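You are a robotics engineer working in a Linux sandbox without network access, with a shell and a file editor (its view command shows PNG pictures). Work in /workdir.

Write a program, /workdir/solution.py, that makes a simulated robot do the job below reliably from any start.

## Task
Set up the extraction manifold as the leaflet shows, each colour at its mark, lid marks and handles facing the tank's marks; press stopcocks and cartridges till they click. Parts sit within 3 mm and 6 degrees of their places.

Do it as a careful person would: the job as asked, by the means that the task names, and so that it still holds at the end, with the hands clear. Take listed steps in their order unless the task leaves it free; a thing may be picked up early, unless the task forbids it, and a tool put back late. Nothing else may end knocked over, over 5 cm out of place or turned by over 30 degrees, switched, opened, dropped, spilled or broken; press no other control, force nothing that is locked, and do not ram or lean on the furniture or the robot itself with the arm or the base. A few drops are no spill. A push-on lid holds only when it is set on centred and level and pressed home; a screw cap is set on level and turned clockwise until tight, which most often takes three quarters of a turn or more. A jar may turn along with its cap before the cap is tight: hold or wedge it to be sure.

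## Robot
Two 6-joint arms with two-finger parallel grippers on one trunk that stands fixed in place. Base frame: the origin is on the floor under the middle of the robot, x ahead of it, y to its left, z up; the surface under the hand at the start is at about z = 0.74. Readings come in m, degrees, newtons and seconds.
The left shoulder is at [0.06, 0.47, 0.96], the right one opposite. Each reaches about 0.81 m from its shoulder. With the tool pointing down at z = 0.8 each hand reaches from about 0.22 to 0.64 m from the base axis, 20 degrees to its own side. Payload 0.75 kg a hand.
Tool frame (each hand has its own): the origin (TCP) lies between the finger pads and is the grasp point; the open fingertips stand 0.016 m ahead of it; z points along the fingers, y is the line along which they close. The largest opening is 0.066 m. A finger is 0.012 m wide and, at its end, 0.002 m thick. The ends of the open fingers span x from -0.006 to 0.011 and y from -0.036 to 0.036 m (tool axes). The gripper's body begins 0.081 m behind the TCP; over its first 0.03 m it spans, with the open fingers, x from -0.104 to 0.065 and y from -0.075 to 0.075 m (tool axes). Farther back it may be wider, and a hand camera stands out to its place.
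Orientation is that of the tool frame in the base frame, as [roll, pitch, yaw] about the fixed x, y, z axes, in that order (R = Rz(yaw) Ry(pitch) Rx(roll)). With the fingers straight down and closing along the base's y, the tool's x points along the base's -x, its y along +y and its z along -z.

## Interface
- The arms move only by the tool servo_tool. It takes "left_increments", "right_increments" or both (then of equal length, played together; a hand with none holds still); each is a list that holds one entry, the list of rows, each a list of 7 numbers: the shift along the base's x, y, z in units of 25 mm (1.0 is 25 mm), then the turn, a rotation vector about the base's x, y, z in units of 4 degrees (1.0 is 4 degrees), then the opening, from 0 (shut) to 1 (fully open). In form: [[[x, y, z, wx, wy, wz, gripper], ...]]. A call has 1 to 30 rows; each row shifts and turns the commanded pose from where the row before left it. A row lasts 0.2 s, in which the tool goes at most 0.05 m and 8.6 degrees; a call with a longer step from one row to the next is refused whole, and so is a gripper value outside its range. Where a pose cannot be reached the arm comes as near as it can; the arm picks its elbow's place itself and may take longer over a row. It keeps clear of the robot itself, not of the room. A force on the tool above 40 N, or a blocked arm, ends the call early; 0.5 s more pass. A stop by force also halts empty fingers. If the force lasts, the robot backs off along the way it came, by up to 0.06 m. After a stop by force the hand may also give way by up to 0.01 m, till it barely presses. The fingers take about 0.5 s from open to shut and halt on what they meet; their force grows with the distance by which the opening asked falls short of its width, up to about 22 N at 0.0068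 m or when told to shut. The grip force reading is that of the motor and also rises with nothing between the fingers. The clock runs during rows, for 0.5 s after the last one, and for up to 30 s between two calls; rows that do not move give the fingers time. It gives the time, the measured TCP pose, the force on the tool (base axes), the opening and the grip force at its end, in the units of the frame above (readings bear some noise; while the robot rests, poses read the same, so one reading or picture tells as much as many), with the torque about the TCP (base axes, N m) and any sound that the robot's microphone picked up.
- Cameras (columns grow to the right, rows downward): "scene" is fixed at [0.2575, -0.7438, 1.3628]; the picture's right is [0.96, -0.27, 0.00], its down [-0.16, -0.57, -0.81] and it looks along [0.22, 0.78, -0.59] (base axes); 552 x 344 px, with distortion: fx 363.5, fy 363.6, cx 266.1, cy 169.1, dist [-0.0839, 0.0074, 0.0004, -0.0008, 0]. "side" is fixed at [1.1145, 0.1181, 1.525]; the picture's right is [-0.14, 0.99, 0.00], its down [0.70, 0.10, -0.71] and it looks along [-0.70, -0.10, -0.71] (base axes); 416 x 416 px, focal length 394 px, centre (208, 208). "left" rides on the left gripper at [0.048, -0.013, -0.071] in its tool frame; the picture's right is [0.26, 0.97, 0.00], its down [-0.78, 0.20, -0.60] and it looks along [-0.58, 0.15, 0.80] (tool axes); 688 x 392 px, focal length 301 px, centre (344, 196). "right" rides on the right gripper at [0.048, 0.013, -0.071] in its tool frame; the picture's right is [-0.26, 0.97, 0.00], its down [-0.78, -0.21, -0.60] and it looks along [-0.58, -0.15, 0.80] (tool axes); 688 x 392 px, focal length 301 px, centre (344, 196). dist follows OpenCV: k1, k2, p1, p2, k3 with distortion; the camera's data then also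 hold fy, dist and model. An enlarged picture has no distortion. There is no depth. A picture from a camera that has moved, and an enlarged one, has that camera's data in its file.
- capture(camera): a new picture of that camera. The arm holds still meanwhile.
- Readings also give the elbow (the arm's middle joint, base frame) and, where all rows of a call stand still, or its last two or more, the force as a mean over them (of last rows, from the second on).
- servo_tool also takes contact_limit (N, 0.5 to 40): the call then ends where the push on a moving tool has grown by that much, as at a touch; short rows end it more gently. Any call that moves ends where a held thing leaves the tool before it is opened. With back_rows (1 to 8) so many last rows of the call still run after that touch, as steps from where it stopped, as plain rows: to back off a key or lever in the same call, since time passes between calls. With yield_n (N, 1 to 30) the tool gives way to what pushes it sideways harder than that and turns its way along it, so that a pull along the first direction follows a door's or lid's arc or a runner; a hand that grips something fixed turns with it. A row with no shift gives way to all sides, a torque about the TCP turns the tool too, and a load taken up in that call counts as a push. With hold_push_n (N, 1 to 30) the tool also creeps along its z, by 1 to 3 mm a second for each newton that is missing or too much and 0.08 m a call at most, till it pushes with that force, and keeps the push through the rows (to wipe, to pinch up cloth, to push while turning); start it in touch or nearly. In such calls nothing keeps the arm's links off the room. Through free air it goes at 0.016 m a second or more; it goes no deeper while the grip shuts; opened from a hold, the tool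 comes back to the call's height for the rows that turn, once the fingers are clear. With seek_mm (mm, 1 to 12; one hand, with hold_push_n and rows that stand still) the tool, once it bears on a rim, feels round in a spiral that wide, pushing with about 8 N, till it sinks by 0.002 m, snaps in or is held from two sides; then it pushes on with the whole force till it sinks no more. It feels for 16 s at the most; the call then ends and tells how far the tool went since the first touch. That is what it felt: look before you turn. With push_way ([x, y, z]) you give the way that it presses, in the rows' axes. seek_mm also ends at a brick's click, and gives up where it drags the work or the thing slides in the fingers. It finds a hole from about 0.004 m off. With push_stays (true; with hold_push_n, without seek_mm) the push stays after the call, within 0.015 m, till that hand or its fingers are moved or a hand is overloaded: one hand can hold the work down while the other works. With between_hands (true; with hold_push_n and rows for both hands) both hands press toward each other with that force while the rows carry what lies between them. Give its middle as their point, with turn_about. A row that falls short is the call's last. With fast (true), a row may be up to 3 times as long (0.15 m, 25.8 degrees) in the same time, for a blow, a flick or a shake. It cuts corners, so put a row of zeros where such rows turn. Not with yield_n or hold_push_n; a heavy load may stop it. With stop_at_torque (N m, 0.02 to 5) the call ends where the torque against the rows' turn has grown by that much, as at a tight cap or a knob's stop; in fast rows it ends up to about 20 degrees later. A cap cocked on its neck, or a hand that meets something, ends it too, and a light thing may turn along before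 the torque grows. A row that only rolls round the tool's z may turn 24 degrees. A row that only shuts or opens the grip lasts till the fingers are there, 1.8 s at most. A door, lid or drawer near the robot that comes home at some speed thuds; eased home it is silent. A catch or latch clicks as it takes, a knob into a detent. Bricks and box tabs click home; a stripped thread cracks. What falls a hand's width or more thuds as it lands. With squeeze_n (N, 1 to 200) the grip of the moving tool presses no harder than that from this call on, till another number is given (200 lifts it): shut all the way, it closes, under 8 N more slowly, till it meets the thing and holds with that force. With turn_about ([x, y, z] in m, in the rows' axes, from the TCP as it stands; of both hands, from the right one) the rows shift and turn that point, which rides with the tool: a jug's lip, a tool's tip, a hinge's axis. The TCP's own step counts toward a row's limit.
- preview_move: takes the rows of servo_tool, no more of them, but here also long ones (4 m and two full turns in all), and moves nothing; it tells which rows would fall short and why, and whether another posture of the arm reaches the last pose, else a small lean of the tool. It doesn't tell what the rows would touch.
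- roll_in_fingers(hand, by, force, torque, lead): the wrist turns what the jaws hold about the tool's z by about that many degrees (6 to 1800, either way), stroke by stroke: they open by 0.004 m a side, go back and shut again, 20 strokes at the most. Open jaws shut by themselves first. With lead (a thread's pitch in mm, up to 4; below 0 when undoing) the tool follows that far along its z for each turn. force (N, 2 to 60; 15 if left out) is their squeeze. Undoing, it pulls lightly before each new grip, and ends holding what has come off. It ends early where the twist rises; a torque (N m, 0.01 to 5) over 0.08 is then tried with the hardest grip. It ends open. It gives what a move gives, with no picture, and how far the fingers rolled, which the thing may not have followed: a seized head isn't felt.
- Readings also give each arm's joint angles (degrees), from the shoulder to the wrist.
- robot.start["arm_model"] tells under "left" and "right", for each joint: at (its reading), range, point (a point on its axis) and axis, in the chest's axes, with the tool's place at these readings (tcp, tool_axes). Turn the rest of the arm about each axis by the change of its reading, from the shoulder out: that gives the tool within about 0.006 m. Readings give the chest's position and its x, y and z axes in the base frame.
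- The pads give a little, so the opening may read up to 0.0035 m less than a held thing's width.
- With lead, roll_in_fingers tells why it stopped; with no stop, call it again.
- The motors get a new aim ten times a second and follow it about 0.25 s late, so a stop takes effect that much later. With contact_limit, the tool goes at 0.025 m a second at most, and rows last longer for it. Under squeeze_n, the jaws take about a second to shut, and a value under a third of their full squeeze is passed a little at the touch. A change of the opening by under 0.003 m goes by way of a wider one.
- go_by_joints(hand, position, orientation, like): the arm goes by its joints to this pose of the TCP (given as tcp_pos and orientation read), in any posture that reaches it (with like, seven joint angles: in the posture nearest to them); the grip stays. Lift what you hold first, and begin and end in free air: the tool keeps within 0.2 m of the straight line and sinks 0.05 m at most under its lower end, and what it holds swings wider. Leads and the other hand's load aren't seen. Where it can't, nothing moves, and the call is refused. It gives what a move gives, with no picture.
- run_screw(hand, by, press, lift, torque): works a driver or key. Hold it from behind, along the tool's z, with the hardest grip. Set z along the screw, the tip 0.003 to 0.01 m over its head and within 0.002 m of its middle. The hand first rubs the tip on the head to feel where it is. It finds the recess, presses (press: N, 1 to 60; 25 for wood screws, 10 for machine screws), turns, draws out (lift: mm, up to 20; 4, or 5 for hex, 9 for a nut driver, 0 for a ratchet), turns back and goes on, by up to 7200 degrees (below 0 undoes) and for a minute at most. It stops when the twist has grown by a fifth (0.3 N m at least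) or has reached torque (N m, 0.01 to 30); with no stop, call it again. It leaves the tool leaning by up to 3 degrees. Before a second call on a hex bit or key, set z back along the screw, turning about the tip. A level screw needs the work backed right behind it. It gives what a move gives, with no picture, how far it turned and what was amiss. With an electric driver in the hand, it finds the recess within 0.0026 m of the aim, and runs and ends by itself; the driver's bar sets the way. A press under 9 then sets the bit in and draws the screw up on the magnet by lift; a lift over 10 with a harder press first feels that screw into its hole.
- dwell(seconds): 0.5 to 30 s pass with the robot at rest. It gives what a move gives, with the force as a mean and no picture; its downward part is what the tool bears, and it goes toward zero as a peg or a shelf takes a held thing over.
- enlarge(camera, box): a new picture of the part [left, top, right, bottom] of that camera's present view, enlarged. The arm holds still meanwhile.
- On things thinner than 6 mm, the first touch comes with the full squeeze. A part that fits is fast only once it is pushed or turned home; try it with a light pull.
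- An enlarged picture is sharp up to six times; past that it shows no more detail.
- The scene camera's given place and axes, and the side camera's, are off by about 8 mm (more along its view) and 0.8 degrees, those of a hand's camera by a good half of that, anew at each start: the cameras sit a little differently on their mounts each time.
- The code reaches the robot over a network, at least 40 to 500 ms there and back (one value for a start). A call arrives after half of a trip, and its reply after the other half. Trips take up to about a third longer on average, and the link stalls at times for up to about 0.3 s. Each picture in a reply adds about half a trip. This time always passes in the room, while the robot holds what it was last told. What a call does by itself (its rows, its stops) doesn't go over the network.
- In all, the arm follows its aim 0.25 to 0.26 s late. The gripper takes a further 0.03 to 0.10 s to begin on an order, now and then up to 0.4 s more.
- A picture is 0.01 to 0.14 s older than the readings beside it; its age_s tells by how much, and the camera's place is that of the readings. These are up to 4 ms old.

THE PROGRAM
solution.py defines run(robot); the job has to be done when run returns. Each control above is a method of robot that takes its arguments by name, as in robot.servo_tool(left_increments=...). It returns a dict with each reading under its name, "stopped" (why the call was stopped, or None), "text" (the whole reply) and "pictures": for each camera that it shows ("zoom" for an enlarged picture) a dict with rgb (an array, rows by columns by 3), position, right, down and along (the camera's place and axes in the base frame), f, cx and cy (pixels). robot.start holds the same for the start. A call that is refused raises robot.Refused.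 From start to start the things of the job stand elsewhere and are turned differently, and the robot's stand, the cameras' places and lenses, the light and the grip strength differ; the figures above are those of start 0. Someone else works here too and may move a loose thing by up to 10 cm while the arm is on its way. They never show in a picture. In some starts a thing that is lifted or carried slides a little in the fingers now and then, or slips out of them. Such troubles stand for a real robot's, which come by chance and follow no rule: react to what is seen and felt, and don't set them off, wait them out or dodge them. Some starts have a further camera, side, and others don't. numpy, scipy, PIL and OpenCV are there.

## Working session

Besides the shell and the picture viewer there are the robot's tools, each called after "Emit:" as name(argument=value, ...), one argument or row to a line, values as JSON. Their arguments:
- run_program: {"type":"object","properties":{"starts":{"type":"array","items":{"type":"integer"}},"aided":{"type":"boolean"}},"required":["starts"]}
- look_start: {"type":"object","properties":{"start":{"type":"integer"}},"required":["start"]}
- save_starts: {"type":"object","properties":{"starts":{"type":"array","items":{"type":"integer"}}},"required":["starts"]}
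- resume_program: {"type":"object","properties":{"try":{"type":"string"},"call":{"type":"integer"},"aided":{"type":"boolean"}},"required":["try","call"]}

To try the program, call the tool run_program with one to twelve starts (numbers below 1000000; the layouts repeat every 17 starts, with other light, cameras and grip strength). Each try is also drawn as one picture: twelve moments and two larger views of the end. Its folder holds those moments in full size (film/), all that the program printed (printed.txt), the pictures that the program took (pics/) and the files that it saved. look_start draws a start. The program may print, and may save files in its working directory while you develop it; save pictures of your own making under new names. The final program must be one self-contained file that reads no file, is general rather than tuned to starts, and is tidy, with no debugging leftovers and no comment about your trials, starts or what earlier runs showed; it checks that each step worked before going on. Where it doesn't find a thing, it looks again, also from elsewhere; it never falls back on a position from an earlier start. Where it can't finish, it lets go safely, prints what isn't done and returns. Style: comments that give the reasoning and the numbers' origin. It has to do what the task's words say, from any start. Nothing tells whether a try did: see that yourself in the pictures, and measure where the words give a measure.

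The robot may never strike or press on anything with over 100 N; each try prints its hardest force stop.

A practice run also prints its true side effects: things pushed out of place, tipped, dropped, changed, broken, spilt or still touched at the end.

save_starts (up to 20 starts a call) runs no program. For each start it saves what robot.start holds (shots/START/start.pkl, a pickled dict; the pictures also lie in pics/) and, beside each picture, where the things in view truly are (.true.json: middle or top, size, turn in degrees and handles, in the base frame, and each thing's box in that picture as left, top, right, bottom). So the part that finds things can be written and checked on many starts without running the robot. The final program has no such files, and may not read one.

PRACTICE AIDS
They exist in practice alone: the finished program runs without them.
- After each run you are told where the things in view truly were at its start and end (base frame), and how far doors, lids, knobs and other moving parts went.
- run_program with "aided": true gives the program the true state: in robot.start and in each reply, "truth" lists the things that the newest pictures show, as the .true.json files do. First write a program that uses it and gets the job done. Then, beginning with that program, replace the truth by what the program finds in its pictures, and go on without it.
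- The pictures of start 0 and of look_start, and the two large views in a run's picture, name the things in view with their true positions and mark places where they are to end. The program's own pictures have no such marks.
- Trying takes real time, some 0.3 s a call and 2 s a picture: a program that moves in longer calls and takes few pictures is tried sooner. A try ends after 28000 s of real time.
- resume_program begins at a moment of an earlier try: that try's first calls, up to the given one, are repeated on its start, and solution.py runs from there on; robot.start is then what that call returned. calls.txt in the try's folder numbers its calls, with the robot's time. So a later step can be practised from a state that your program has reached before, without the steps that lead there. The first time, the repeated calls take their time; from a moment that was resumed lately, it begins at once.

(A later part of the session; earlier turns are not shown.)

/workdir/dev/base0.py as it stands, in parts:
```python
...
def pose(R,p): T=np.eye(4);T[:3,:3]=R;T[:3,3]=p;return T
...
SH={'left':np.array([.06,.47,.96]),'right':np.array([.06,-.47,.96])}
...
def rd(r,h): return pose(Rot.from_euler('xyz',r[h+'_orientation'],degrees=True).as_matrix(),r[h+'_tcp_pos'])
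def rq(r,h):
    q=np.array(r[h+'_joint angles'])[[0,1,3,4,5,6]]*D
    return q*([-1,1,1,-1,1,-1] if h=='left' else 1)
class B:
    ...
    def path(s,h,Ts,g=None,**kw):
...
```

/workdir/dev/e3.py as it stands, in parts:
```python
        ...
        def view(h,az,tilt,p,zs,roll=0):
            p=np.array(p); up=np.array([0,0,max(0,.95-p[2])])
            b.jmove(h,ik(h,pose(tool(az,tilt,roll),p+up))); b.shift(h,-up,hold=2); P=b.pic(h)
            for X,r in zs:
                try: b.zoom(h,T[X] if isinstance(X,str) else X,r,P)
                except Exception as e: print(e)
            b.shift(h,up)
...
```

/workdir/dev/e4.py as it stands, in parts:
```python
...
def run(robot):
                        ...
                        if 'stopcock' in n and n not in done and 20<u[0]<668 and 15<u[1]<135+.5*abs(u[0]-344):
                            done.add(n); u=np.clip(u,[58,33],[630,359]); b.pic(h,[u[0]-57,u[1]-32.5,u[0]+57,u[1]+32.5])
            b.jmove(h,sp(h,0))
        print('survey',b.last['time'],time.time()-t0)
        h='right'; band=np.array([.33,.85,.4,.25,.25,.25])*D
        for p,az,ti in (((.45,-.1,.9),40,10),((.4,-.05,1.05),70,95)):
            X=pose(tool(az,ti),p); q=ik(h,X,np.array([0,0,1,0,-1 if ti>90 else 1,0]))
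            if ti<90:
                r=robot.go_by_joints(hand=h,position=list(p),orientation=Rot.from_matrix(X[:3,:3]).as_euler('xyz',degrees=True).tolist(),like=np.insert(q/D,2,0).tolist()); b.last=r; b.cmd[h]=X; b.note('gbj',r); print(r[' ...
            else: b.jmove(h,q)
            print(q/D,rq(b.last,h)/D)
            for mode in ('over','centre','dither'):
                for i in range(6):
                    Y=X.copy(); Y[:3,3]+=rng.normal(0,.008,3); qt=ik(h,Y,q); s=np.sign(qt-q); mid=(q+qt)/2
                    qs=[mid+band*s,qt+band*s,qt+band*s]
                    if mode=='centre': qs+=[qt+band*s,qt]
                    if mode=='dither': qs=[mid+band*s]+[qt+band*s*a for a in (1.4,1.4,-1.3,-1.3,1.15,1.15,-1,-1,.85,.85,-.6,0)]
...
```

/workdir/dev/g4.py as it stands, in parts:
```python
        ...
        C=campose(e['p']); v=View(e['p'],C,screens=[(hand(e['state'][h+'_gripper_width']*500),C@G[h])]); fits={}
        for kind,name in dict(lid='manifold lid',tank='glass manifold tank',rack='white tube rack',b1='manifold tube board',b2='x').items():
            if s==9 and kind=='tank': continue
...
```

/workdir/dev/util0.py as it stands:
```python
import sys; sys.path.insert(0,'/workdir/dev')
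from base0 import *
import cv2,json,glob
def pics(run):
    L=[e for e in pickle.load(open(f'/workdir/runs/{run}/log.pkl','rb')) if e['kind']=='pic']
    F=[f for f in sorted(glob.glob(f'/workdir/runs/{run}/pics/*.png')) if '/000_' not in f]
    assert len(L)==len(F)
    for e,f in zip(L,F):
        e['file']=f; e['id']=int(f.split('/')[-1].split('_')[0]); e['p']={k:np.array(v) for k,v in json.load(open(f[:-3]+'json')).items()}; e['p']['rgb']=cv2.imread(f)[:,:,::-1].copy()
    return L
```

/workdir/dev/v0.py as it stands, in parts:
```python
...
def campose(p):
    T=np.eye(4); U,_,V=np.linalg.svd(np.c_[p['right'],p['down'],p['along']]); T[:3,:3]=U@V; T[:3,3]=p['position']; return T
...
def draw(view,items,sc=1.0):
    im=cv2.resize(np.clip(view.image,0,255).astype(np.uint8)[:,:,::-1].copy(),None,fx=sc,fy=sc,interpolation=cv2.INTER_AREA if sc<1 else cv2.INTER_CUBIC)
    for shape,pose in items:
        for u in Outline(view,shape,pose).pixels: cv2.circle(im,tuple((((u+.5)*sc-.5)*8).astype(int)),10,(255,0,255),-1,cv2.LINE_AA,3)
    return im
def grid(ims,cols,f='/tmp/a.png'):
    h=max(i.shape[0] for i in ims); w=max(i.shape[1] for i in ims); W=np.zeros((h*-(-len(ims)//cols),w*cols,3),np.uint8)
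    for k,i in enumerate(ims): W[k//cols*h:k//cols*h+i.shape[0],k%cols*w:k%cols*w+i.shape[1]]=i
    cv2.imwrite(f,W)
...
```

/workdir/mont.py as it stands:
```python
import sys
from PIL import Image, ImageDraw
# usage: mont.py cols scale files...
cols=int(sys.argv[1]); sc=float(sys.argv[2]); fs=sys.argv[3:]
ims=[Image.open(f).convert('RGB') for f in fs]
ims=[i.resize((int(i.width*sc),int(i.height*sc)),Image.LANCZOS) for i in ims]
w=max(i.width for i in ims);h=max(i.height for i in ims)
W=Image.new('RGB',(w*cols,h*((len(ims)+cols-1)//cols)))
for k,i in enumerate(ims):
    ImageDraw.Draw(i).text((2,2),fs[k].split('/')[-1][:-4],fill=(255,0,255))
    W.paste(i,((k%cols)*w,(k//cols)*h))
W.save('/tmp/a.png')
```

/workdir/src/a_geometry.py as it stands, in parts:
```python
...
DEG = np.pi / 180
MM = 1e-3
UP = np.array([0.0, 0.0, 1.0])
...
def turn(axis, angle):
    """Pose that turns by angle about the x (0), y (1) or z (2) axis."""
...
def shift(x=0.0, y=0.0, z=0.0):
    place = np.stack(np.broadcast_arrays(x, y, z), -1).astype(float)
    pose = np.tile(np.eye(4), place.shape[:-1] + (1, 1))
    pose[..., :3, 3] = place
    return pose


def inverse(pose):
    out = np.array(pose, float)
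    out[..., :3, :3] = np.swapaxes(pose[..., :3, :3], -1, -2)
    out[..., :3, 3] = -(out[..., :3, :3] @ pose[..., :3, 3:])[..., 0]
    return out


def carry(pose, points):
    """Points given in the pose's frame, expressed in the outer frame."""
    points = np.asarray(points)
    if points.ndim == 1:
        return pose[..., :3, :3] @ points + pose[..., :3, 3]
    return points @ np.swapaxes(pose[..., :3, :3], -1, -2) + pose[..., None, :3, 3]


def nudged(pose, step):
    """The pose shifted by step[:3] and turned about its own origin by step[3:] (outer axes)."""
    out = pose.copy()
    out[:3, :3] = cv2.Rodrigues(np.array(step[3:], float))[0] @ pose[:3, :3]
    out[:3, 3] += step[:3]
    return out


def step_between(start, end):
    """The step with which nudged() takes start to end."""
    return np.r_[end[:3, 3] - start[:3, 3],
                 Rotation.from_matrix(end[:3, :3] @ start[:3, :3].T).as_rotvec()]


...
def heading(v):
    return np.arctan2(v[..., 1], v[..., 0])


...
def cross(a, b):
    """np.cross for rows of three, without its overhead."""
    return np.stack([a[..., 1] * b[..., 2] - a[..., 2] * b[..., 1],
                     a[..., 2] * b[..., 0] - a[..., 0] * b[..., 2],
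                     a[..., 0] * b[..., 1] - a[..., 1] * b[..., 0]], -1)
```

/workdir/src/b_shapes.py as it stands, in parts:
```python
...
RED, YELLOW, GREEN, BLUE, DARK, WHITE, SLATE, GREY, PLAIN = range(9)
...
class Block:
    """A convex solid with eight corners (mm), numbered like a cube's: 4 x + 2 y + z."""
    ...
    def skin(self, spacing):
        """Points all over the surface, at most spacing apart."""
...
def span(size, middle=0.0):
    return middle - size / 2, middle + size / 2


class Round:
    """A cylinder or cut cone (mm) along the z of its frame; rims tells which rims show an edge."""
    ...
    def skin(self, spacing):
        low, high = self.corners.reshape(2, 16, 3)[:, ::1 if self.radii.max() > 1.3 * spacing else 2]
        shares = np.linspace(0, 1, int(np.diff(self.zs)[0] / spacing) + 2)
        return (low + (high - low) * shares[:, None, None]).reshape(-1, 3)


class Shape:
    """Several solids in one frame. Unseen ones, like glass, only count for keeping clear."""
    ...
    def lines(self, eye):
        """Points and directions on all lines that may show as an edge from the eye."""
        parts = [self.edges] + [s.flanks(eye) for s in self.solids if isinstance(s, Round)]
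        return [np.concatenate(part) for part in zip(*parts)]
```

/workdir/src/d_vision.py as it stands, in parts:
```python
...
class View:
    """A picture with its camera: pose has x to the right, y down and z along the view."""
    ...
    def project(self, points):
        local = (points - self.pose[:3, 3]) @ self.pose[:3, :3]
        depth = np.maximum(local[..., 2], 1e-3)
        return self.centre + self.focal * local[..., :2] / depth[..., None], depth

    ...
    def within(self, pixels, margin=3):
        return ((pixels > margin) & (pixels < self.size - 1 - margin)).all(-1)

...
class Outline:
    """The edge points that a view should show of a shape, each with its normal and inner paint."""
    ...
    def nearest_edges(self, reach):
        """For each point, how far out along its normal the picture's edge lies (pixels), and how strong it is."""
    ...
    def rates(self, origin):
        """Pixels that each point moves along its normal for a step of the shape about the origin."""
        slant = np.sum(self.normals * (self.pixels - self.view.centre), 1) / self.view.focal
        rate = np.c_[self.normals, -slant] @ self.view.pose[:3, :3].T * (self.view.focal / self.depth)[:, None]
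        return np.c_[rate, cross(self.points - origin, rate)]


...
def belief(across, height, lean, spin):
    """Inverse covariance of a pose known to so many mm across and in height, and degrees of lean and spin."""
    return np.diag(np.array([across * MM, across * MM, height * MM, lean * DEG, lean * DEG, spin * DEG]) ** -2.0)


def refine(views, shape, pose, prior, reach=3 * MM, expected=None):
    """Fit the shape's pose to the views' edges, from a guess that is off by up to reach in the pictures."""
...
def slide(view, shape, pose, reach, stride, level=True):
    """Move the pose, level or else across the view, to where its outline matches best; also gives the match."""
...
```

View /tmp/a.png

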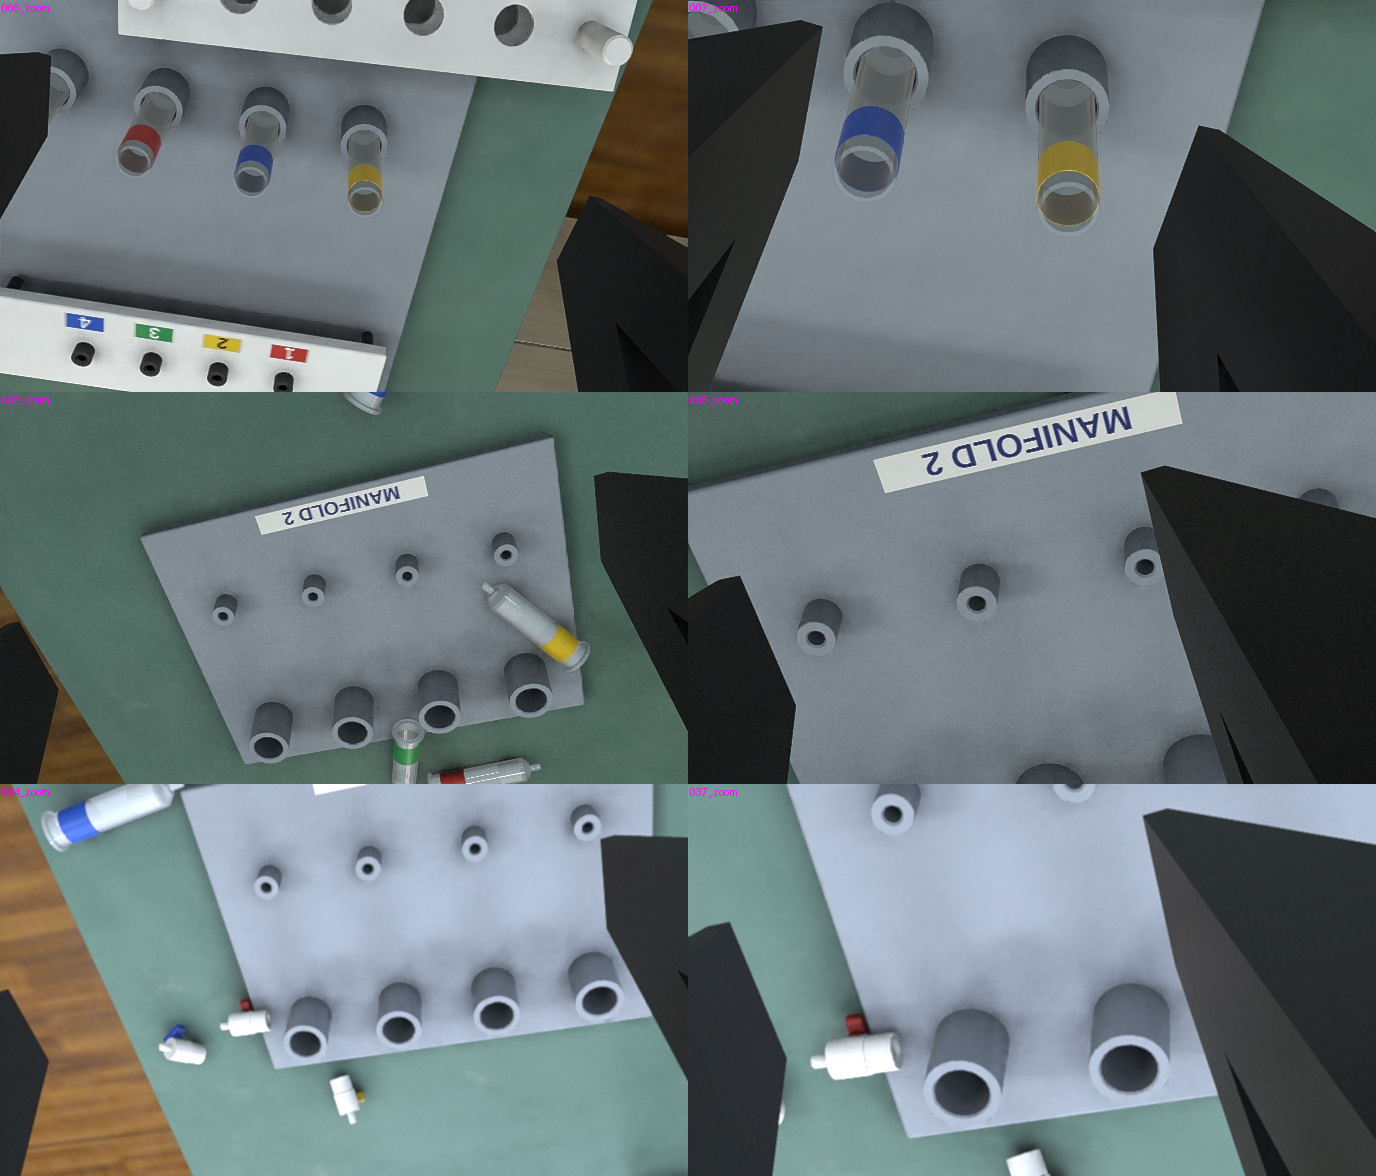

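```bash
cd /workdir/dev; cat > g7.py <<'E'
from v0 import *
P=dict(w=5.15,t=1.3,xa=.37,xb=.19,yo=.42,gap=-1.1,sl=0.,yi=.085,xc=.19,xd=.37)
def fing(o,p):
    g=type('P',(),p); S=[]; L=22; o=o/2+g.gap
    for s in(-1,1):
        S.append(Block(DARK,[(-g.w-g.xa*L,s*(o+g.yi*L),-L),(-g.w,s*o,g.sl),(-g.w-g.xa*L,s*(o+g.t+g.yo*L),-L),(-g.w,s*(o+g.t),g.sl),(g.w+g.xb*L,s*(o+g.yi*L),-L),(g.w,s*o,-g.sl),(g.w+g.xb*L,s*(o+g.t+g.yo*L),-L),(g.w,s*(o+g.t),-g.sl)]))
    return Shape(S)
G=[]
for r in sorted(glob.glob('/workdir/runs/007_*')):
    L=util0.pics(r.split('/')[-1])
    for h in('left','right'):
        E=[e for e in L if e['cam']==h][:2]
        V=[(View(e['p'],inverse(base0.rd(e['state'],h))@campose(e['p'])),e['state'][h+'_gripper_width']*1e3) for e in E]
        T,m=slide(V[1][0],fing(V[1][1],P),shift(.0035,0,.016),.012,.0005,False)
        T=refine([V[1][0]],fing(V[1][1],P),T,belief(5,5,.01,.01),2*MM).pose
        G.append([V,T,r[-7:],h])
names=['w','t','xa','xb','yo','gap']; N=len(names); U=np.array([MM]*3+[DEG]*3)
for it in range(8):
    A=[];b=[]
    for i,(V,T,_,_) in enumerate(G):
        for v,o in V:
            S=fing(o,P); ol=Outline(v,S,T); win=[20,14,10,6,4,3,3,3][it]; off,st=ol.nearest_edges(win)
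            J=np.zeros((len(off),N+6*len(G))); J[:,N+6*i:N+6*i+6]=ol.rates(T[:3,3])*U
            eye=carry(inverse(T),v.pose[:3,3]); base=S.lines(eye)[0]
            for k,n in enumerate(names):
                for e in (1e-4,-1e-4):
                    Lx=fing(o,{**P,n:P[n]+e}).lines(eye)[0]
                    if len(Lx)==len(base): J[:,k]=np.sum((v.project(carry(T,Lx[ol.index]))[0]-ol.pixels)*ol.normals,1)/e; break
            w=np.sqrt(st)/(win/4); A.append(J*w[:,None]); b.append(off*w)
        J=np.zeros((3,N+6*len(G))); J[:,N+6*i+3:N+6*i+6]=np.eye(3)/.3; A.append(J); b.append(-Rotation.from_matrix(T[:3,:3]).as_rotvec()/DEG/.3)
    A=np.vstack(A);b=np.concatenate(b);x=np.zeros(A.shape[1])
    for k in range(4):
        w=1/(1+((b-A@x)/1.5)**2); H=(A.T*w)@A+np.eye(len(x))*.01; x=np.linalg.solve(H,(A.T*w)@b)
    for k,n in enumerate(names): P[n]+=x[k]
    for i,g in enumerate(G): g[1]=nudged(g[1],x[N+6*i:N+6*i+6]*U)
print({k:round(float(v),3) for k,v in P.items()},np.sqrt(np.diag(np.linalg.inv(H)))[:N+6],np.median(np.abs(b-A@x)))
X=np.array([step_between(np.eye(4),g[1])/U for g in G]); print(X[::2].mean(0),X[1::2].mean(0),X.std(0)); print(X[:8])
print([g[0][0][1] for g in G[:4]],[g[0][1][1] for g in G[:4]])
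print(G[0][0][0][0].pose.round(4).tolist(),G[1][0][0][0].pose.round(4).tolist(),G[5][0][0][0].pose.round(4).tolist())
grid([draw(v,[(fing(o,P),g[1])]) for g in G[:2] for v,o in g[0]],2)
E
rm -f /tmp/a.png; time python3 g7.py
```

```text
{'w': 5.015, 't': 1.628, 'xa': 0.322, 'xb': 0.209, 'yo': 0.428, 'gap': -0.085, 'sl': 0.0, 'yi': 0.085, 'xc': 0.19, 'xd': 0.37} [0.02 0.07 0.   0.   0.01 0.01 0.05 0.02 0.08 0.12 0.23 0.09] 0.3389189419624038
[ 1.73 -0.91 18.56 -0.22  0.01 -0.21] [ 3.83  0.4  14.26  0.18  0.01  0.17] [3.62 2.99 6.   0.26 0.25 0.52]
[[ 5.06 -1.73 16.83 -0.4  -0.11 -0.32]
 [ 0.93 -1.55 15.97  0.41 -0.07 -0.13]
 [-3.02  2.92 21.38 -0.38  0.05  0.23]
 [ 8.04  4.14  9.57  0.05  0.07  0.35]
 [-3.62  0.24 18.28 -0.17  0.07 -0.1 ]
 [-0.13  2.3   8.39  0.27 -0.1  -0.07]
 [ 2.87 -2.34 17.67 -0.44 -0.02 -0.36]
 [ 0.61  6.41 13.35  0.2   0.08  0.16]]
[66.0, 66.0, 65.9, 65.9] [26.0, 26.0, 25.9, 25.9]
[[0.2568, -0.774, -0.5788, 0.0482], [0.9665, 0.2066, 0.1524, -0.0131], [0.0016, -0.5985, 0.8011, -0.0716], [0.0, 0.0, 0.0, 1.0]] [[-0.2556, -0.7742, -0.579, 0.0487], [0.9668, -0.204, -0.1539, 0.0127], [0.001, -0.5991, 0.8007, -0.072], [0.0, 0.0, 0.0, 1.0]] [[-0.2559, -0.7756, -0.577, 0.0471], [0.9667, -0.205, -0.1533, 0.0129], [0.0006, -0.597, 0.8023, -0.0721], [0.0, 0.0, 0.0, 1.0]]
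real	0m9.292s
user	0m9.309s
sys	0m0.629s
```

View /tmp/a.png

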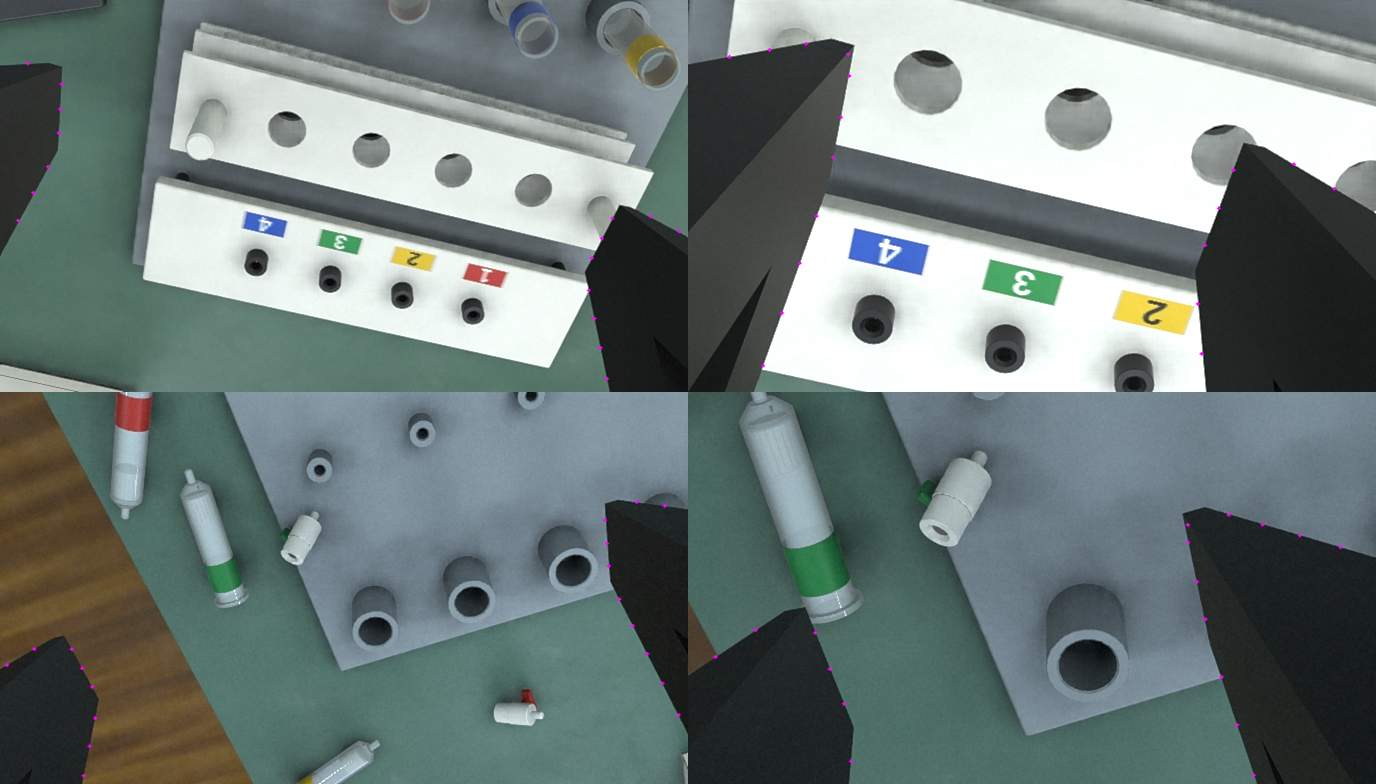

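```bash
cd /workdir; rm -f /tmp/a.png; python3 mont.py 3 0.75 $(ls runs/007_start3/pics/*_right.png | tail -7) $(ls runs/007_start3/pics/*_left.png | tail -7 | sed -n '1p;2p;3p;5p;6p')
```

```text
(no output)
```

View /tmp/a.png

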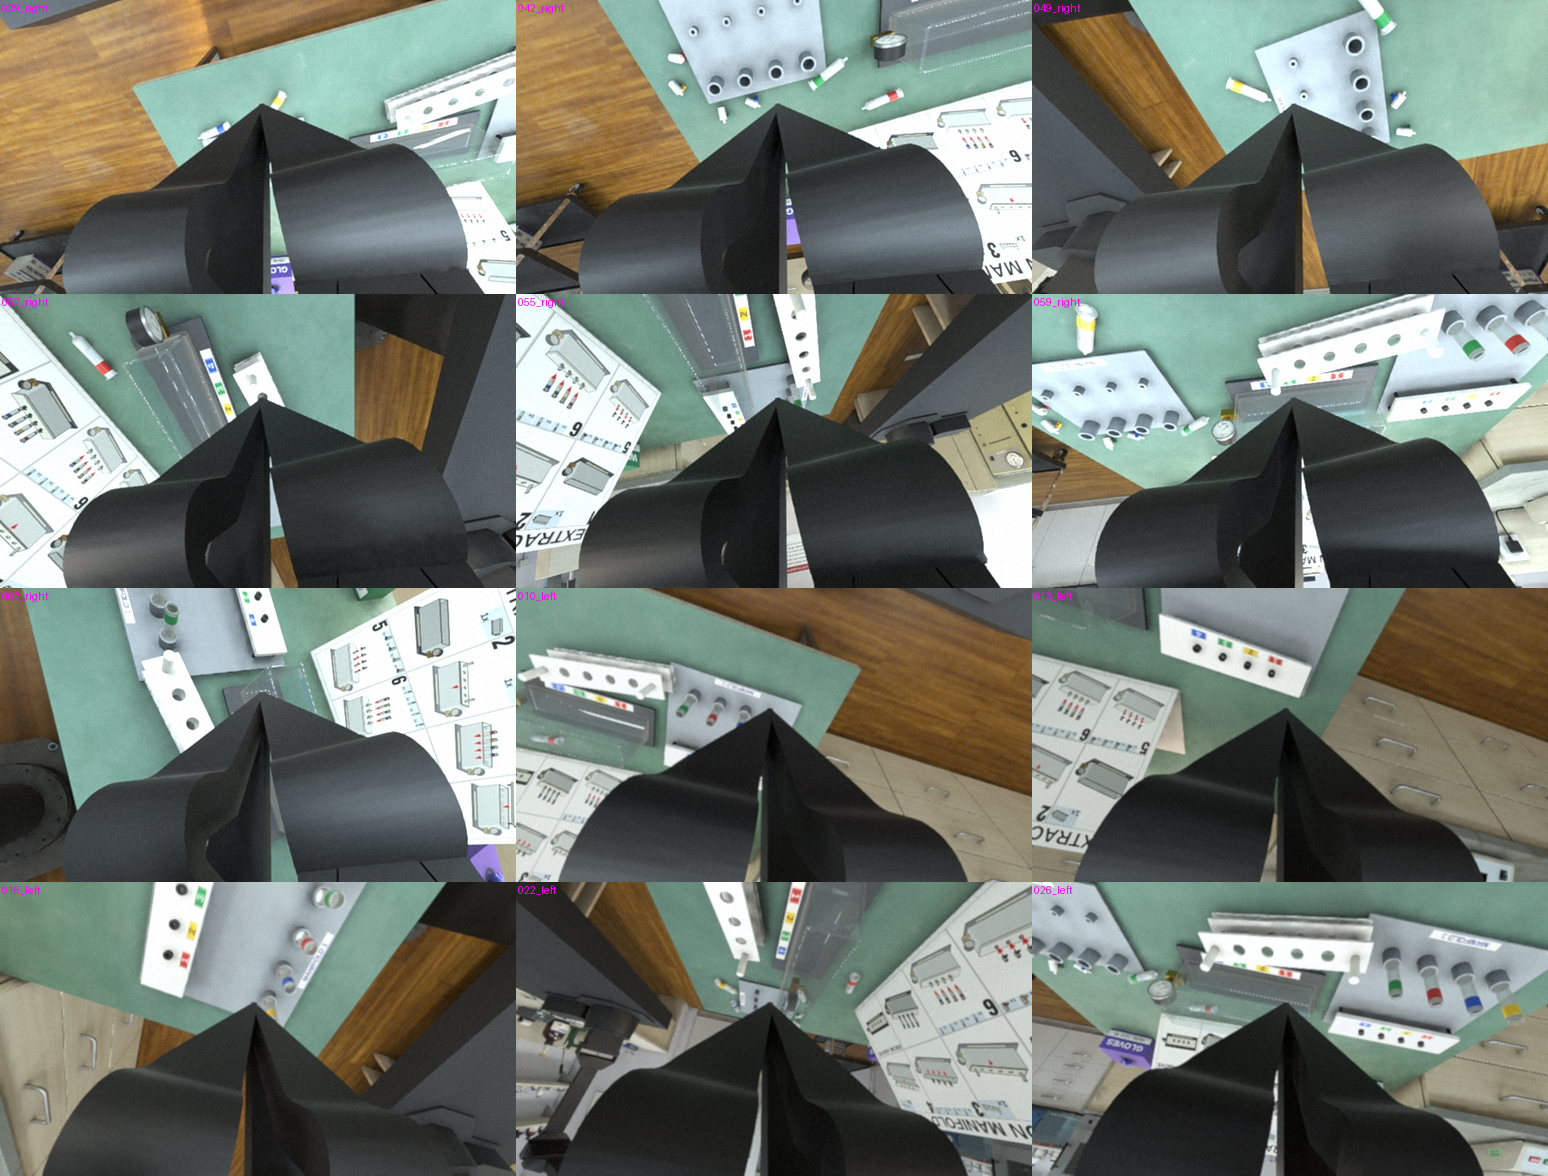

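```bash
cd /workdir; cat > src/c_models.py <<'E'
# ------------------------------------------------------------------------------------------
# The things. Sizes are in mm, measured on the parts by fitting outlines to close-up pictures.
# Each frame has z up from the foot, x along the row of four, and the marks on the -y side.
# ------------------------------------------------------------------------------------------

BENCH = 0.74
SEATS = {RED: -60, YELLOW: -20, GREEN: 20, BLUE: 60}  # marks 1 to 4 along the tank, rack and lid
BOARD_TOP = 8
TANK_FLOOR, TANK_RIM = 11, 110
POST_X, POST_TOP, RACK_FLOOR, RACK_DECK = 94, 90, 3, 50
LID_UNDERSIDE, LID_TOP, PORT_TOP = 22.8, 32.8, 40.8
TUBE_TOP, STOPCOCK_TOP, CARTRIDGE_TOP = 82, 29, 73
TIP = 7  # length of the tips with which stopcocks and cartridges plug in


def tank_shape():
    marks = [box(colour, span(22, x), span(12.7, -42.7), (8.1, 8.2)) for colour, x in SEATS.items()]
    glass = [box(PLAIN, span(236), span(5, side * 27.5), (8, TANK_RIM)) for side in (-1, 1)]
    glass += [box(PLAIN, span(5, side * 115.5), span(60), (8, TANK_RIM)) for side in (-1, 1)]
    gauge = box(PLAIN, (118, 160), span(44), (30, 100))
    base = [box(DARK, span(256), span(110), (0, 8)), box(WHITE, span(170), span(17, -42.7), (8, 8.1))]
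    return Shape(base + marks, glass + [gauge])


def rack_shape():
    plates = [box(WHITE, span(222), span(46), (top - 3, top)) for top in (RACK_FLOOR, 18, RACK_DECK)]
    posts = [Round(WHITE, (RACK_DECK, POST_TOP), 6, at=(side * POST_X, 0)) for side in (-1, 1)]
    holes = [Round(PLAIN, (RACK_DECK, RACK_DECK + 0.1), 8.5, at=(x, 0), rims=(1,)) for x in SEATS.values()]
    return Shape(plates + posts + holes)


def lid_shape():
    marks = [box(colour, span(21, x), span(10, -21), (LID_TOP, LID_TOP + 0.1)) for colour, x in SEATS.items()]
    ports = [Round(DARK, (LID_TOP, PORT_TOP), 5.75, at=(x, 0)) for x in SEATS.values()]
    legs = [Round(DARK, (4, LID_UNDERSIDE), 3.75, at=at, rims=()) for at in itertools.product(span(217), span(40))]
    underneath = box(PLAIN, span(222), span(46), (0, LID_UNDERSIDE))
    return Shape([box(WHITE, span(236), span(60), (LID_UNDERSIDE, LID_TOP))] + marks + ports + legs, [underneath])


def tube_shape(colour):
    return Shape([Round(colour, (60, 76), 8.1)], [Round(PLAIN, (0, TUBE_TOP), 8)])


def tip_solids():
    return [Round(WHITE, (0, 0.6), 1.5, 2.1, rims=(0,)), Round(WHITE, (0.6, TIP), 2.1, rims=())]


def stopcock_shape(colour):
    hub = Round(colour, (4.5, 10), 4, frame=shift(z=14 * MM) @ turn(0, 90 * DEG), rims=())
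    handle = box(colour, span(15.6), (-13.8, -10), span(5.2, 14))
    return Shape(tip_solids() + [Round(WHITE, (TIP, 21), 6.5), Round(WHITE, (21, STOPCOCK_TOP), 6), hub, handle])


def cartridge_shape(colour):
    return Shape(tip_solids() + [
        Round(WHITE, (TIP, 11), 4, 8, rims=(0,)), Round(WHITE, (11, 49), 8, rims=(0,)), Round(colour, (49, 65), 8.1),
        Round(WHITE, (65, 71), 8, rims=()), Round(WHITE, (71, CARTRIDGE_TOP), 10)])


CUPS = (-78, -26, 26, 78)


def tube_board_shape():
    plate = [box(GREY, span(260), span(250), (7.7, BOARD_TOP)), box(WHITE, span(90), span(13, -117), (8, 8.1))]
    return Shape(plate + [Round(SLATE, (8, 29), 12, at=(x, -75)) for x in CUPS],
                 [box(PLAIN, span(260), span(250), (0, 8))] + [Round(PLAIN, (29, 32), 12, at=(x, -75)) for x in CUPS])


def cartridge_board_shape():
    plate = [box(GREY, span(220), span(170), (7.7, BOARD_TOP)), box(WHITE, span(90), span(14, -77), (8, 8.1))]
    stands = [(x, y, radius, top) for x in CUPS for y, radius, top in ((50, 12, 35), (-35, 6, 18))]
    rims = [Round(PLAIN, (top, top + 3), radius, at=(x, y)) for x, y, radius, top in stands]
    return Shape(plate + [Round(SLATE, (8, top), radius, at=(x, y)) for x, y, radius, top in stands],
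                 [box(PLAIN, span(220), span(170), (0, 8))] + rims)


# A hand's frame has the tool's axes and its origin midway between the very ends of the fingers.
FINGERTIPS = shift(3 * MM, 0, 16 * MM)
# Cuts through a finger: z, its extent in x, and how far its inner and outer face lie beyond the gap.
FINGER_CUTS = [(0, (-5, 5), (0, 1.6)), (-22, (-12.1, 9.6), (1.9, 11)), (-45, (-19.5, 14.4), (3.8, 19.5)),
               (-64, (-26, 20), (4, 23)), (-97, (-30, 24), (2, 24))]


def finger_solids(gap, pieces):
    return [Block(DARK, [(cut[1][i], side * (gap / MM / 2 + cut[2][j]), cut[0])
                         for i in (0, 1) for j in (0, 1) for cut in (back, front)])
            for front, back in zip(FINGER_CUTS, FINGER_CUTS[1:pieces + 1]) for side in (-1, 1)]


class Hand:
    """A gripper at one opening: as a body, as what hides things from its own camera, and as points."""

    def __init__(self, gap):
        fingers = finger_solids(gap, 4)
        bulges = [box(DARK, (0, 29), span(24, side * (gap / MM / 2 + 13)), (-82, -55)) for side in (-1, 1)]
        rail, motor = box(DARK, (-28, 20), span(150), (-127, -97)), box(DARK, span(64), span(56), (-215, -127))
        housing = box(DARK, (-108, -28), span(50), (-162, -112))
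        camera = box(DARK, (20, 63), span(48), (-107, -81))
        self.body = Shape(fingers + bulges + [rail, motor, housing, camera])
        self.screen = Shape(fingers + bulges + [rail])
        # Points stand sparser away from the tips, and each then stands for a ball of half that spacing.
        spacings = [2.5, 2.5, 5, 5] + [8] * 6 + [14] * 4
        skins = [solid.skin(spacing * MM) for solid, spacing in zip(self.body.solids, spacings)]
        self.points = np.concatenate(skins)
        self.radii = np.interp(-self.points[:, 2], [0.015, 0.045, 0.1], [0, 1 * MM, 7 * MM])

    @staticmethod
    @functools.lru_cache(None)
    def _of(millimetres):
        return Hand(millimetres * MM)

    @staticmethod
    def at(gap):
        return Hand._of(max(0, round(gap / MM)))


E
cat > src/e_kinematics.py <<'E'
# ------------------------------------------------------------------------------------------
# An arm's geometry. The lengths and ranges are those of robot.start["arm_model"]; the joints
# are counted as on the right arm: waist, shoulder, elbow, forearm roll, wrist bend, wrist roll.
# ------------------------------------------------------------------------------------------

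UPPER_ARM, FOREARM, WRIST_TO_TCP = 0.30594, 0.3, 0.19974
CRANK = np.arctan2(0.06, 0.3)  # the elbow stands 60 mm ahead of the upright upper arm
JOINT_RANGE = np.array([[-175, -104, 2, -175, -105, -175], [175, 70, 178, 175, 126, 175]]) * DEG


def links(joints):
    """Poses, from the shoulder, of the waist, elbow, rolled forearm (at the wrist) and TCP."""
    q = np.moveaxis(joints, -1, 0)
    waist = turn(2, q[0])
    elbow = waist @ turn(1, q[1] + CRANK) @ shift(z=UPPER_ARM) @ turn(1, q[2] - CRANK)
    wrist = elbow @ shift(z=FOREARM) @ turn(2, q[3])
    return waist, elbow, wrist, wrist @ turn(1, q[4]) @ turn(2, q[5]) @ shift(z=WRIST_TO_TCP)


def joint_axes(joints):
    """Direction of each joint's axis and a point on it, from the shoulder."""
    waist, elbow, wrist, tool = links(joints)
    return (np.array([UP, waist[:3, 1], waist[:3, 1], wrist[:3, 2], wrist[:3, 1], tool[:3, 2]]),
            np.array([waist[:3, 3]] * 2 + [elbow[:3, 3]] + [wrist[:3, 3]] * 3))


def postures(tool):
    """Joint angles for TCP poses (from the shoulder), with the wrist bent either way; NaN out of reach."""
    wrist = tool[..., :3, 3] - WRIST_TO_TCP * tool[..., :3, 2]
    far = np.linalg.norm(wrist, axis=-1)
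    with np.errstate(invalid="ignore"):
        slope = np.arccos(wrist[..., 2] / far)
        upper = slope - np.arccos((UPPER_ARM ** 2 + far ** 2 - FOREARM ** 2) / (2 * UPPER_ARM * far))
        fore = slope + np.arccos((FOREARM ** 2 + far ** 2 - UPPER_ARM ** 2) / (2 * FOREARM * far))
    rest = inverse(turn(2, heading(wrist)) @ turn(1, fore)) @ tool
    return np.stack([np.stack([
        heading(wrist), upper - CRANK, fore - upper + CRANK, np.arctan2(s * rest[..., 1, 2], s * rest[..., 0, 2]),
        s * np.arccos(np.clip(rest[..., 2, 2], -1, 1)), np.arctan2(s * rest[..., 2, 1], -s * rest[..., 2, 0])], -1)
        for s in (1, -1)], -2)


def nearest_posture(both, joints):
    return both[np.argmin(np.nan_to_num(np.abs(both - joints).sum(-1)))]


def twists(axes, points, origin):
    """How a pose at the origin steps (rows) for a turn about each axis (columns)."""
    return np.c_[cross(axes, origin - points), axes].T


class Linkage:
    """Where an arm's fingertips and camera truly are for given readings of its joints.

    errors holds the offsets of the six joints, the step of the shoulder's mounting and that of
    the hand on the wrist. They are found at each start from pictures of the things on the bench.
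    """
    # Their spread: readings are 2 to 6 degrees off in all, a hand camera about 0.45 degrees.
    SPREAD = np.r_[[2 * DEG] * 6, [3 * MM] * 3, [0.5 * DEG] * 3, [1.5 * MM] * 3, [0.5 * DEG] * 3]

    def __init__(self, shoulder, lens):
        self.shoulder = shoulder
        self.lens = lens  # the camera in the hand's frame
        self.set_errors(np.zeros(18))

    def set_errors(self, errors):
        self.errors = errors
        self.base = nudged(self.shoulder, errors[6:12])
        self.tips = nudged(FINGERTIPS, errors[12:])

    def hand(self, joints):
        return self.base @ links(joints + self.errors[:6])[3] @ self.tips

    def camera(self, joints):
        return self.hand(joints) @ self.lens

    def postures(self, hand):
        return postures(inverse(self.base) @ hand @ inverse(self.tips)) - self.errors[:6]

    def rates(self, joints, origin):
        """How a pose at the origin, which rides with the hand, steps with each of the errors."""
        axes, points = joint_axes(joints + self.errors[:6])
        columns = [twists(axes @ self.base[:3, :3].T, carry(self.base, points), origin)]
        for frame in (self.base, self.hand(joints)):
            columns += [np.r_[frame[:3, :3], np.zeros((3, 3))], twists(frame[:3, :3].T, frame[:3, 3], origin)]
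        return np.hstack(columns)


class Sighting:
    """A fit of a thing at rest, kept as its pose in the camera that saw it."""
    # Edge points are not independent, and the joints have some play: no fit is better than this.
    FLOOR = np.diag(np.r_[[0.4 * MM] * 3, [0.15 * DEG] * 3] ** 2)

    def __init__(self, linkage, joints, camera, thing, fit):
        self.linkage, self.joints, self.thing = linkage, joints, thing
        self.seen = inverse(camera) @ fit.pose
        self.information = np.linalg.inv(6 * np.linalg.inv(fit.information + belief(50, 50, 20, 20)) + self.FLOOR)

    def pose(self):
        return self.linkage.camera(self.joints) @ self.seen


def calibrate(linkages, sightings):
    """Find the arms' errors and the things' poses with which all sightings agree best."""
    things = list(dict.fromkeys(s.thing for s in sightings))
    size = 18 * len(linkages) + 6 * len(things)
    own = {linkage: np.arange(18) + 18 * k for k, linkage in enumerate(linkages)}
    own.update({thing: np.arange(6) + size - 6 * (k + 1) for k, thing in enumerate(things)})
    for slack in (1e4, 1e3, 200, 50, 20, 12, 12, 12):  # wrong fits and moved things lose their say by degrees
        information, pull = np.zeros((size, size)), np.zeros(size)
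        for linkage in linkages:
            information[own[linkage], own[linkage]] += linkage.SPREAD ** -2
            pull[own[linkage]] -= linkage.errors / linkage.SPREAD ** 2
        for thing in things:
            expected, prior = thing.resting()
            information[np.ix_(own[thing], own[thing])] += prior
            pull[own[thing]] += prior @ step_between(thing.pose, expected)
        for s in sightings:
            pose = s.pose()
            miss = step_between(pose, s.thing.pose)
            rates = np.c_[s.linkage.rates(s.joints, pose[:3, 3]), -np.eye(6)]
            weighted = rates.T @ s.information / (1 + miss @ s.information @ miss / slack)
            both = np.r_[own[s.linkage], own[s.thing]]
            information[np.ix_(both, both)] += weighted @ rates
            pull[both] += weighted @ miss
        step = np.linalg.solve(information, pull)
        for linkage in linkages:
            linkage.set_errors(linkage.errors + step[own[linkage]])
        for thing in things:
            thing.pose = nudged(thing.pose, step[own[thing]])


E
sed -i '1s/.*/import functools\nimport itertools/; /least_squares/d' src/a_geometry.py
cat > dev/v1.py <<'E'
import sys; sys.path.insert(0,'/workdir/dev')
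import util0, base0, json, glob, pickle, time, os
for f in sorted(glob.glob('/workdir/src/*.py')): exec(compile(open(f).read(),f,'exec'))
np.set_printoptions(precision=2,suppress=True,linewidth=170)
U=np.array([MM]*3+[DEG]*3)
def campose(p):
    T=np.eye(4); u,_,V=np.linalg.svd(np.c_[p['right'],p['down'],p['along']]); T[:3,:3]=u@V; T[:3,3]=p['position']; return T
CN={v:k for k,v in COLOURS.items()}
def shape_of(n):
    w=n.split()
    if 'tank' in n: return tank_shape()
    if 'rack' in n: return rack_shape()
    if 'lid' in n: return lid_shape()
    if 'tube board' in n: return tube_board_shape()
    if 'board' in n: return cartridge_board_shape()
    return dict(tube=tube_shape,stopcock=stopcock_shape,cartridge=cartridge_shape)[w[-1]](CN[w[0]])
_S={}
def true_pose(t):
    n=t['name']
    if n not in _S: _S[n]=shape_of(n)
    return shift(*t['centre'])@turn(2,t['yaw']*DEG)@turn(0,t.get('tilt',0)*DEG)@shift(*-_S[n].middle)
def truth(s):
    T={}
    for f in glob.glob(f'/workdir/shots/{s%17}/pics/*.true.json'):
        for t in json.load(open(f))['things']: T[t['name']]=t
    return T
def draw(view,items,sc=1.0,col=(255,0,255)):
    im=cv2.resize(np.clip(view.image,0,255).astype(np.uint8)[:,:,::-1].copy(),None,fx=sc,fy=sc,interpolation=cv2.INTER_AREA if sc<1 else cv2.INTER_CUBIC)
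    for shape,pose in items:
        for u in Outline(view,shape,pose).pixels: cv2.circle(im,tuple((((u+.5)*sc-.5)*8).astype(int)),9,col,-1,cv2.LINE_AA,3)
    return im
def label(im,t):
    cv2.putText(im,str(t),(3,13),0,.45,(0,0,0),3); cv2.putText(im,str(t),(3,13),0,.45,(0,255,255),1); return im
def grid(ims,cols,f='/tmp/a.png'):
    h=max(i.shape[0] for i in ims); w=max(i.shape[1] for i in ims); W=np.zeros((h*-(-len(ims)//cols),w*cols,3),np.uint8)
    for k,i in enumerate(ims): W[k//cols*h:k//cols*h+i.shape[0],k%cols*w:k%cols*w+i.shape[1]]=i
    cv2.imwrite(f,W)
E
cat > dev/g8.py <<'E'
from v1 import *
class Th:
    def __init__(s,t): s.name=t['name']; s.shape=shape_of(s.name); s.true=true_pose(t); s.pose=s.true.copy(); s.flat='board' in s.name or 'tank' in s.name
    def resting(s):
        p=shift(*s.pose[:2,3],BENCH if s.flat else BENCH+.004)@turn(2,heading(s.pose[:3,0]))
        return p,(belief(1e3,.3,.1,1e3) if s.flat else belief(1e3,5,3,1e3))
for r in sorted(glob.glob('/workdir/runs/007_*')):
    s=int(r.split('start')[1]); L=util0.pics(r.split('/')[-1]); T=truth(s)
    for e in L: T.update({t['name']:t for t in e.get('truth',[]) if t['name'] not in T})
    things=[Th(t) for n,t in T.items() if n.split()[0] not in CN and t.get('tilt',0)<1]; K={}; SS=[]
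    for h in('left','right'):
        E=[e for e in L if e['cam']==h]; e=E[1]
        mount=inverse(base0.rd(e['state'],h))@campose(e['p']); v=View(e['p'],inverse(FINGERTIPS)@mount); S=Shape(finger_solids(e['state'][h+'_gripper_width'],1))
        P,m=slide(v,S,np.eye(4),.012,.0005,False); f=refine([v],S,P,belief(5,8,.3,.3),2*MM); f=refine([v],S,f.pose,belief(5,8,.3,.3),1*MM,np.eye(4))
        K[h]=k=Linkage(shift(*base0.SH[h]),inverse(f.pose)@v.pose)
        for e in E:
            if e['box'] is not None: continue
            q=nearest_posture(postures(inverse(k.shoulder)@campose(e['p'])@inverse(mount)),base0.rq(e['state'],h))
            for t in things:
                v=View(e['p'],k.camera(q),screens=[(Hand.at(0).screen,k.hand(q))]+[(o.shape,o.pose) for o in things if o is not t])
                if not v.within(v.project(carry(t.true,t.shape.middle))[0],-80): continue
                Q,m=slide(v,t.shape,t.true,.04,.002,level=False); v.screens=v.screens[:1]+[(o.shape,Q@inverse(t.true)@o.pose) for o in things if o is not t]; f=refine([v],t.shape,Q,belief(15,15,3,3),4*MM); f=refine([v],t.shape,f.pose,belief(15,15,3,3),3*MM)
                if f.merit>.55 and f.count>60: SS.append(Sighting(k,q,v.pose,t,f))
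    calibrate(list(K.values()),SS)
    print(s,[sum(x.linkage is k for x in SS) for k in K.values()],'chi',np.median([(lambda m:m@x.information@m)(step_between(x.pose(),x.thing.pose)) for x in SS]).round(1),' '.join(f"{t.name.split()[-2][:4]}{(step_between(t.true,t.pose)/U)[[0,1,2,5]].round(1)}" for t in things), K['right'].errors[:6]/DEG)
E
cd dev; time python3 g8.py
```

```text
Traceback (most recent call last):
  File "/workdir/dev/g8.py", line 10, in <module>
    things=[Th(t) for n,t in T.items() if n.split()[0] not in CN and t.get('tilt',0)<1]; K={}; SS=[]
            ~~^^^
  File "/workdir/dev/g8.py", line 3, in __init__
    def __init__(s,t): s.name=t['name']; s.shape=shape_of(s.name); s.true=true_pose(t); s.pose=s.true.copy(); s.flat='board' in s.name or 'tank' in s.name
                                                 ~~~~~~~~^^^^^^^^
  File "/workdir/dev/v1.py", line 16, in shape_of
    return dict(tube=tube_shape,stopcock=stopcock_shape,cartridge=cartridge_shape)[w[-1]](CN[w[0]])
           ~~~~~~~~~~~~~~~~~~~~~~~~~~~~~~~~~~~~~~~~~~~~~~~~~~~~~~~~~~~~~~~~~~~~~~~^^^^^^^
KeyError: 'leaflet'

real	0m0.723s
user	0m0.835s
sys	0m0.062s
```

```bash
cd /workdir/dev; python3 - <<'E'
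import pickle,glob,json
seen={}
for r in sorted(glob.glob('/workdir/runs/00[567]_*')):
    s=int(r.split('start')[1])
    for e in pickle.load(open(r+'/log.pkl','rb')):
        for t in e.get('truth',[]): seen.setdefault(s,{}).setdefault(t['name'],t)
for s in range(17):
    for f in glob.glob(f'/workdir/shots/{s}/pics/*.true.json'):
        for t in json.load(open(f))['things']: seen[s][t['name']]=t
pickle.dump(seen,open('truth.pkl','wb'))
for s in sorted(seen):
    print(s,[(n,t['centre'],t.get('yaw'),t.get('tilt'),t['size'] if s<3 else '') for n,t in seen[s].items() if not any(k in n for k in('manifold','stopcock','cartridge','tube')) or 'leaflet' in n])
E
```

```text
0 []
1 [('extraction manifold leaflet', [0.742, -0.016, 0.873], -88.0, 0, [0.42, 0.193, 0.265])]
2 []
3 []
4 []
5 []
6 []
7 [('extraction manifold leaflet', [0.78, -0.078, 0.873], -90.0, 0, '')]
8 []
9 []
10 [('extraction manifold leaflet', [0.692, 0.019, 0.873], -92.0, 0, '')]
11 []
12 [('extraction manifold leaflet', [0.742, 0.01, 0.873], -87.0, 0, '')]
13 []
14 [('extraction manifold leaflet', [0.796, -0.037, 0.873], -93.0, 0, '')]
15 [('extraction manifold leaflet', [0.77, -0.05, 0.873], -90.0, 0, '')]
16 [('extraction manifold leaflet', [0.746, -0.008, 0.873], -93.0, 0, '')]
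```

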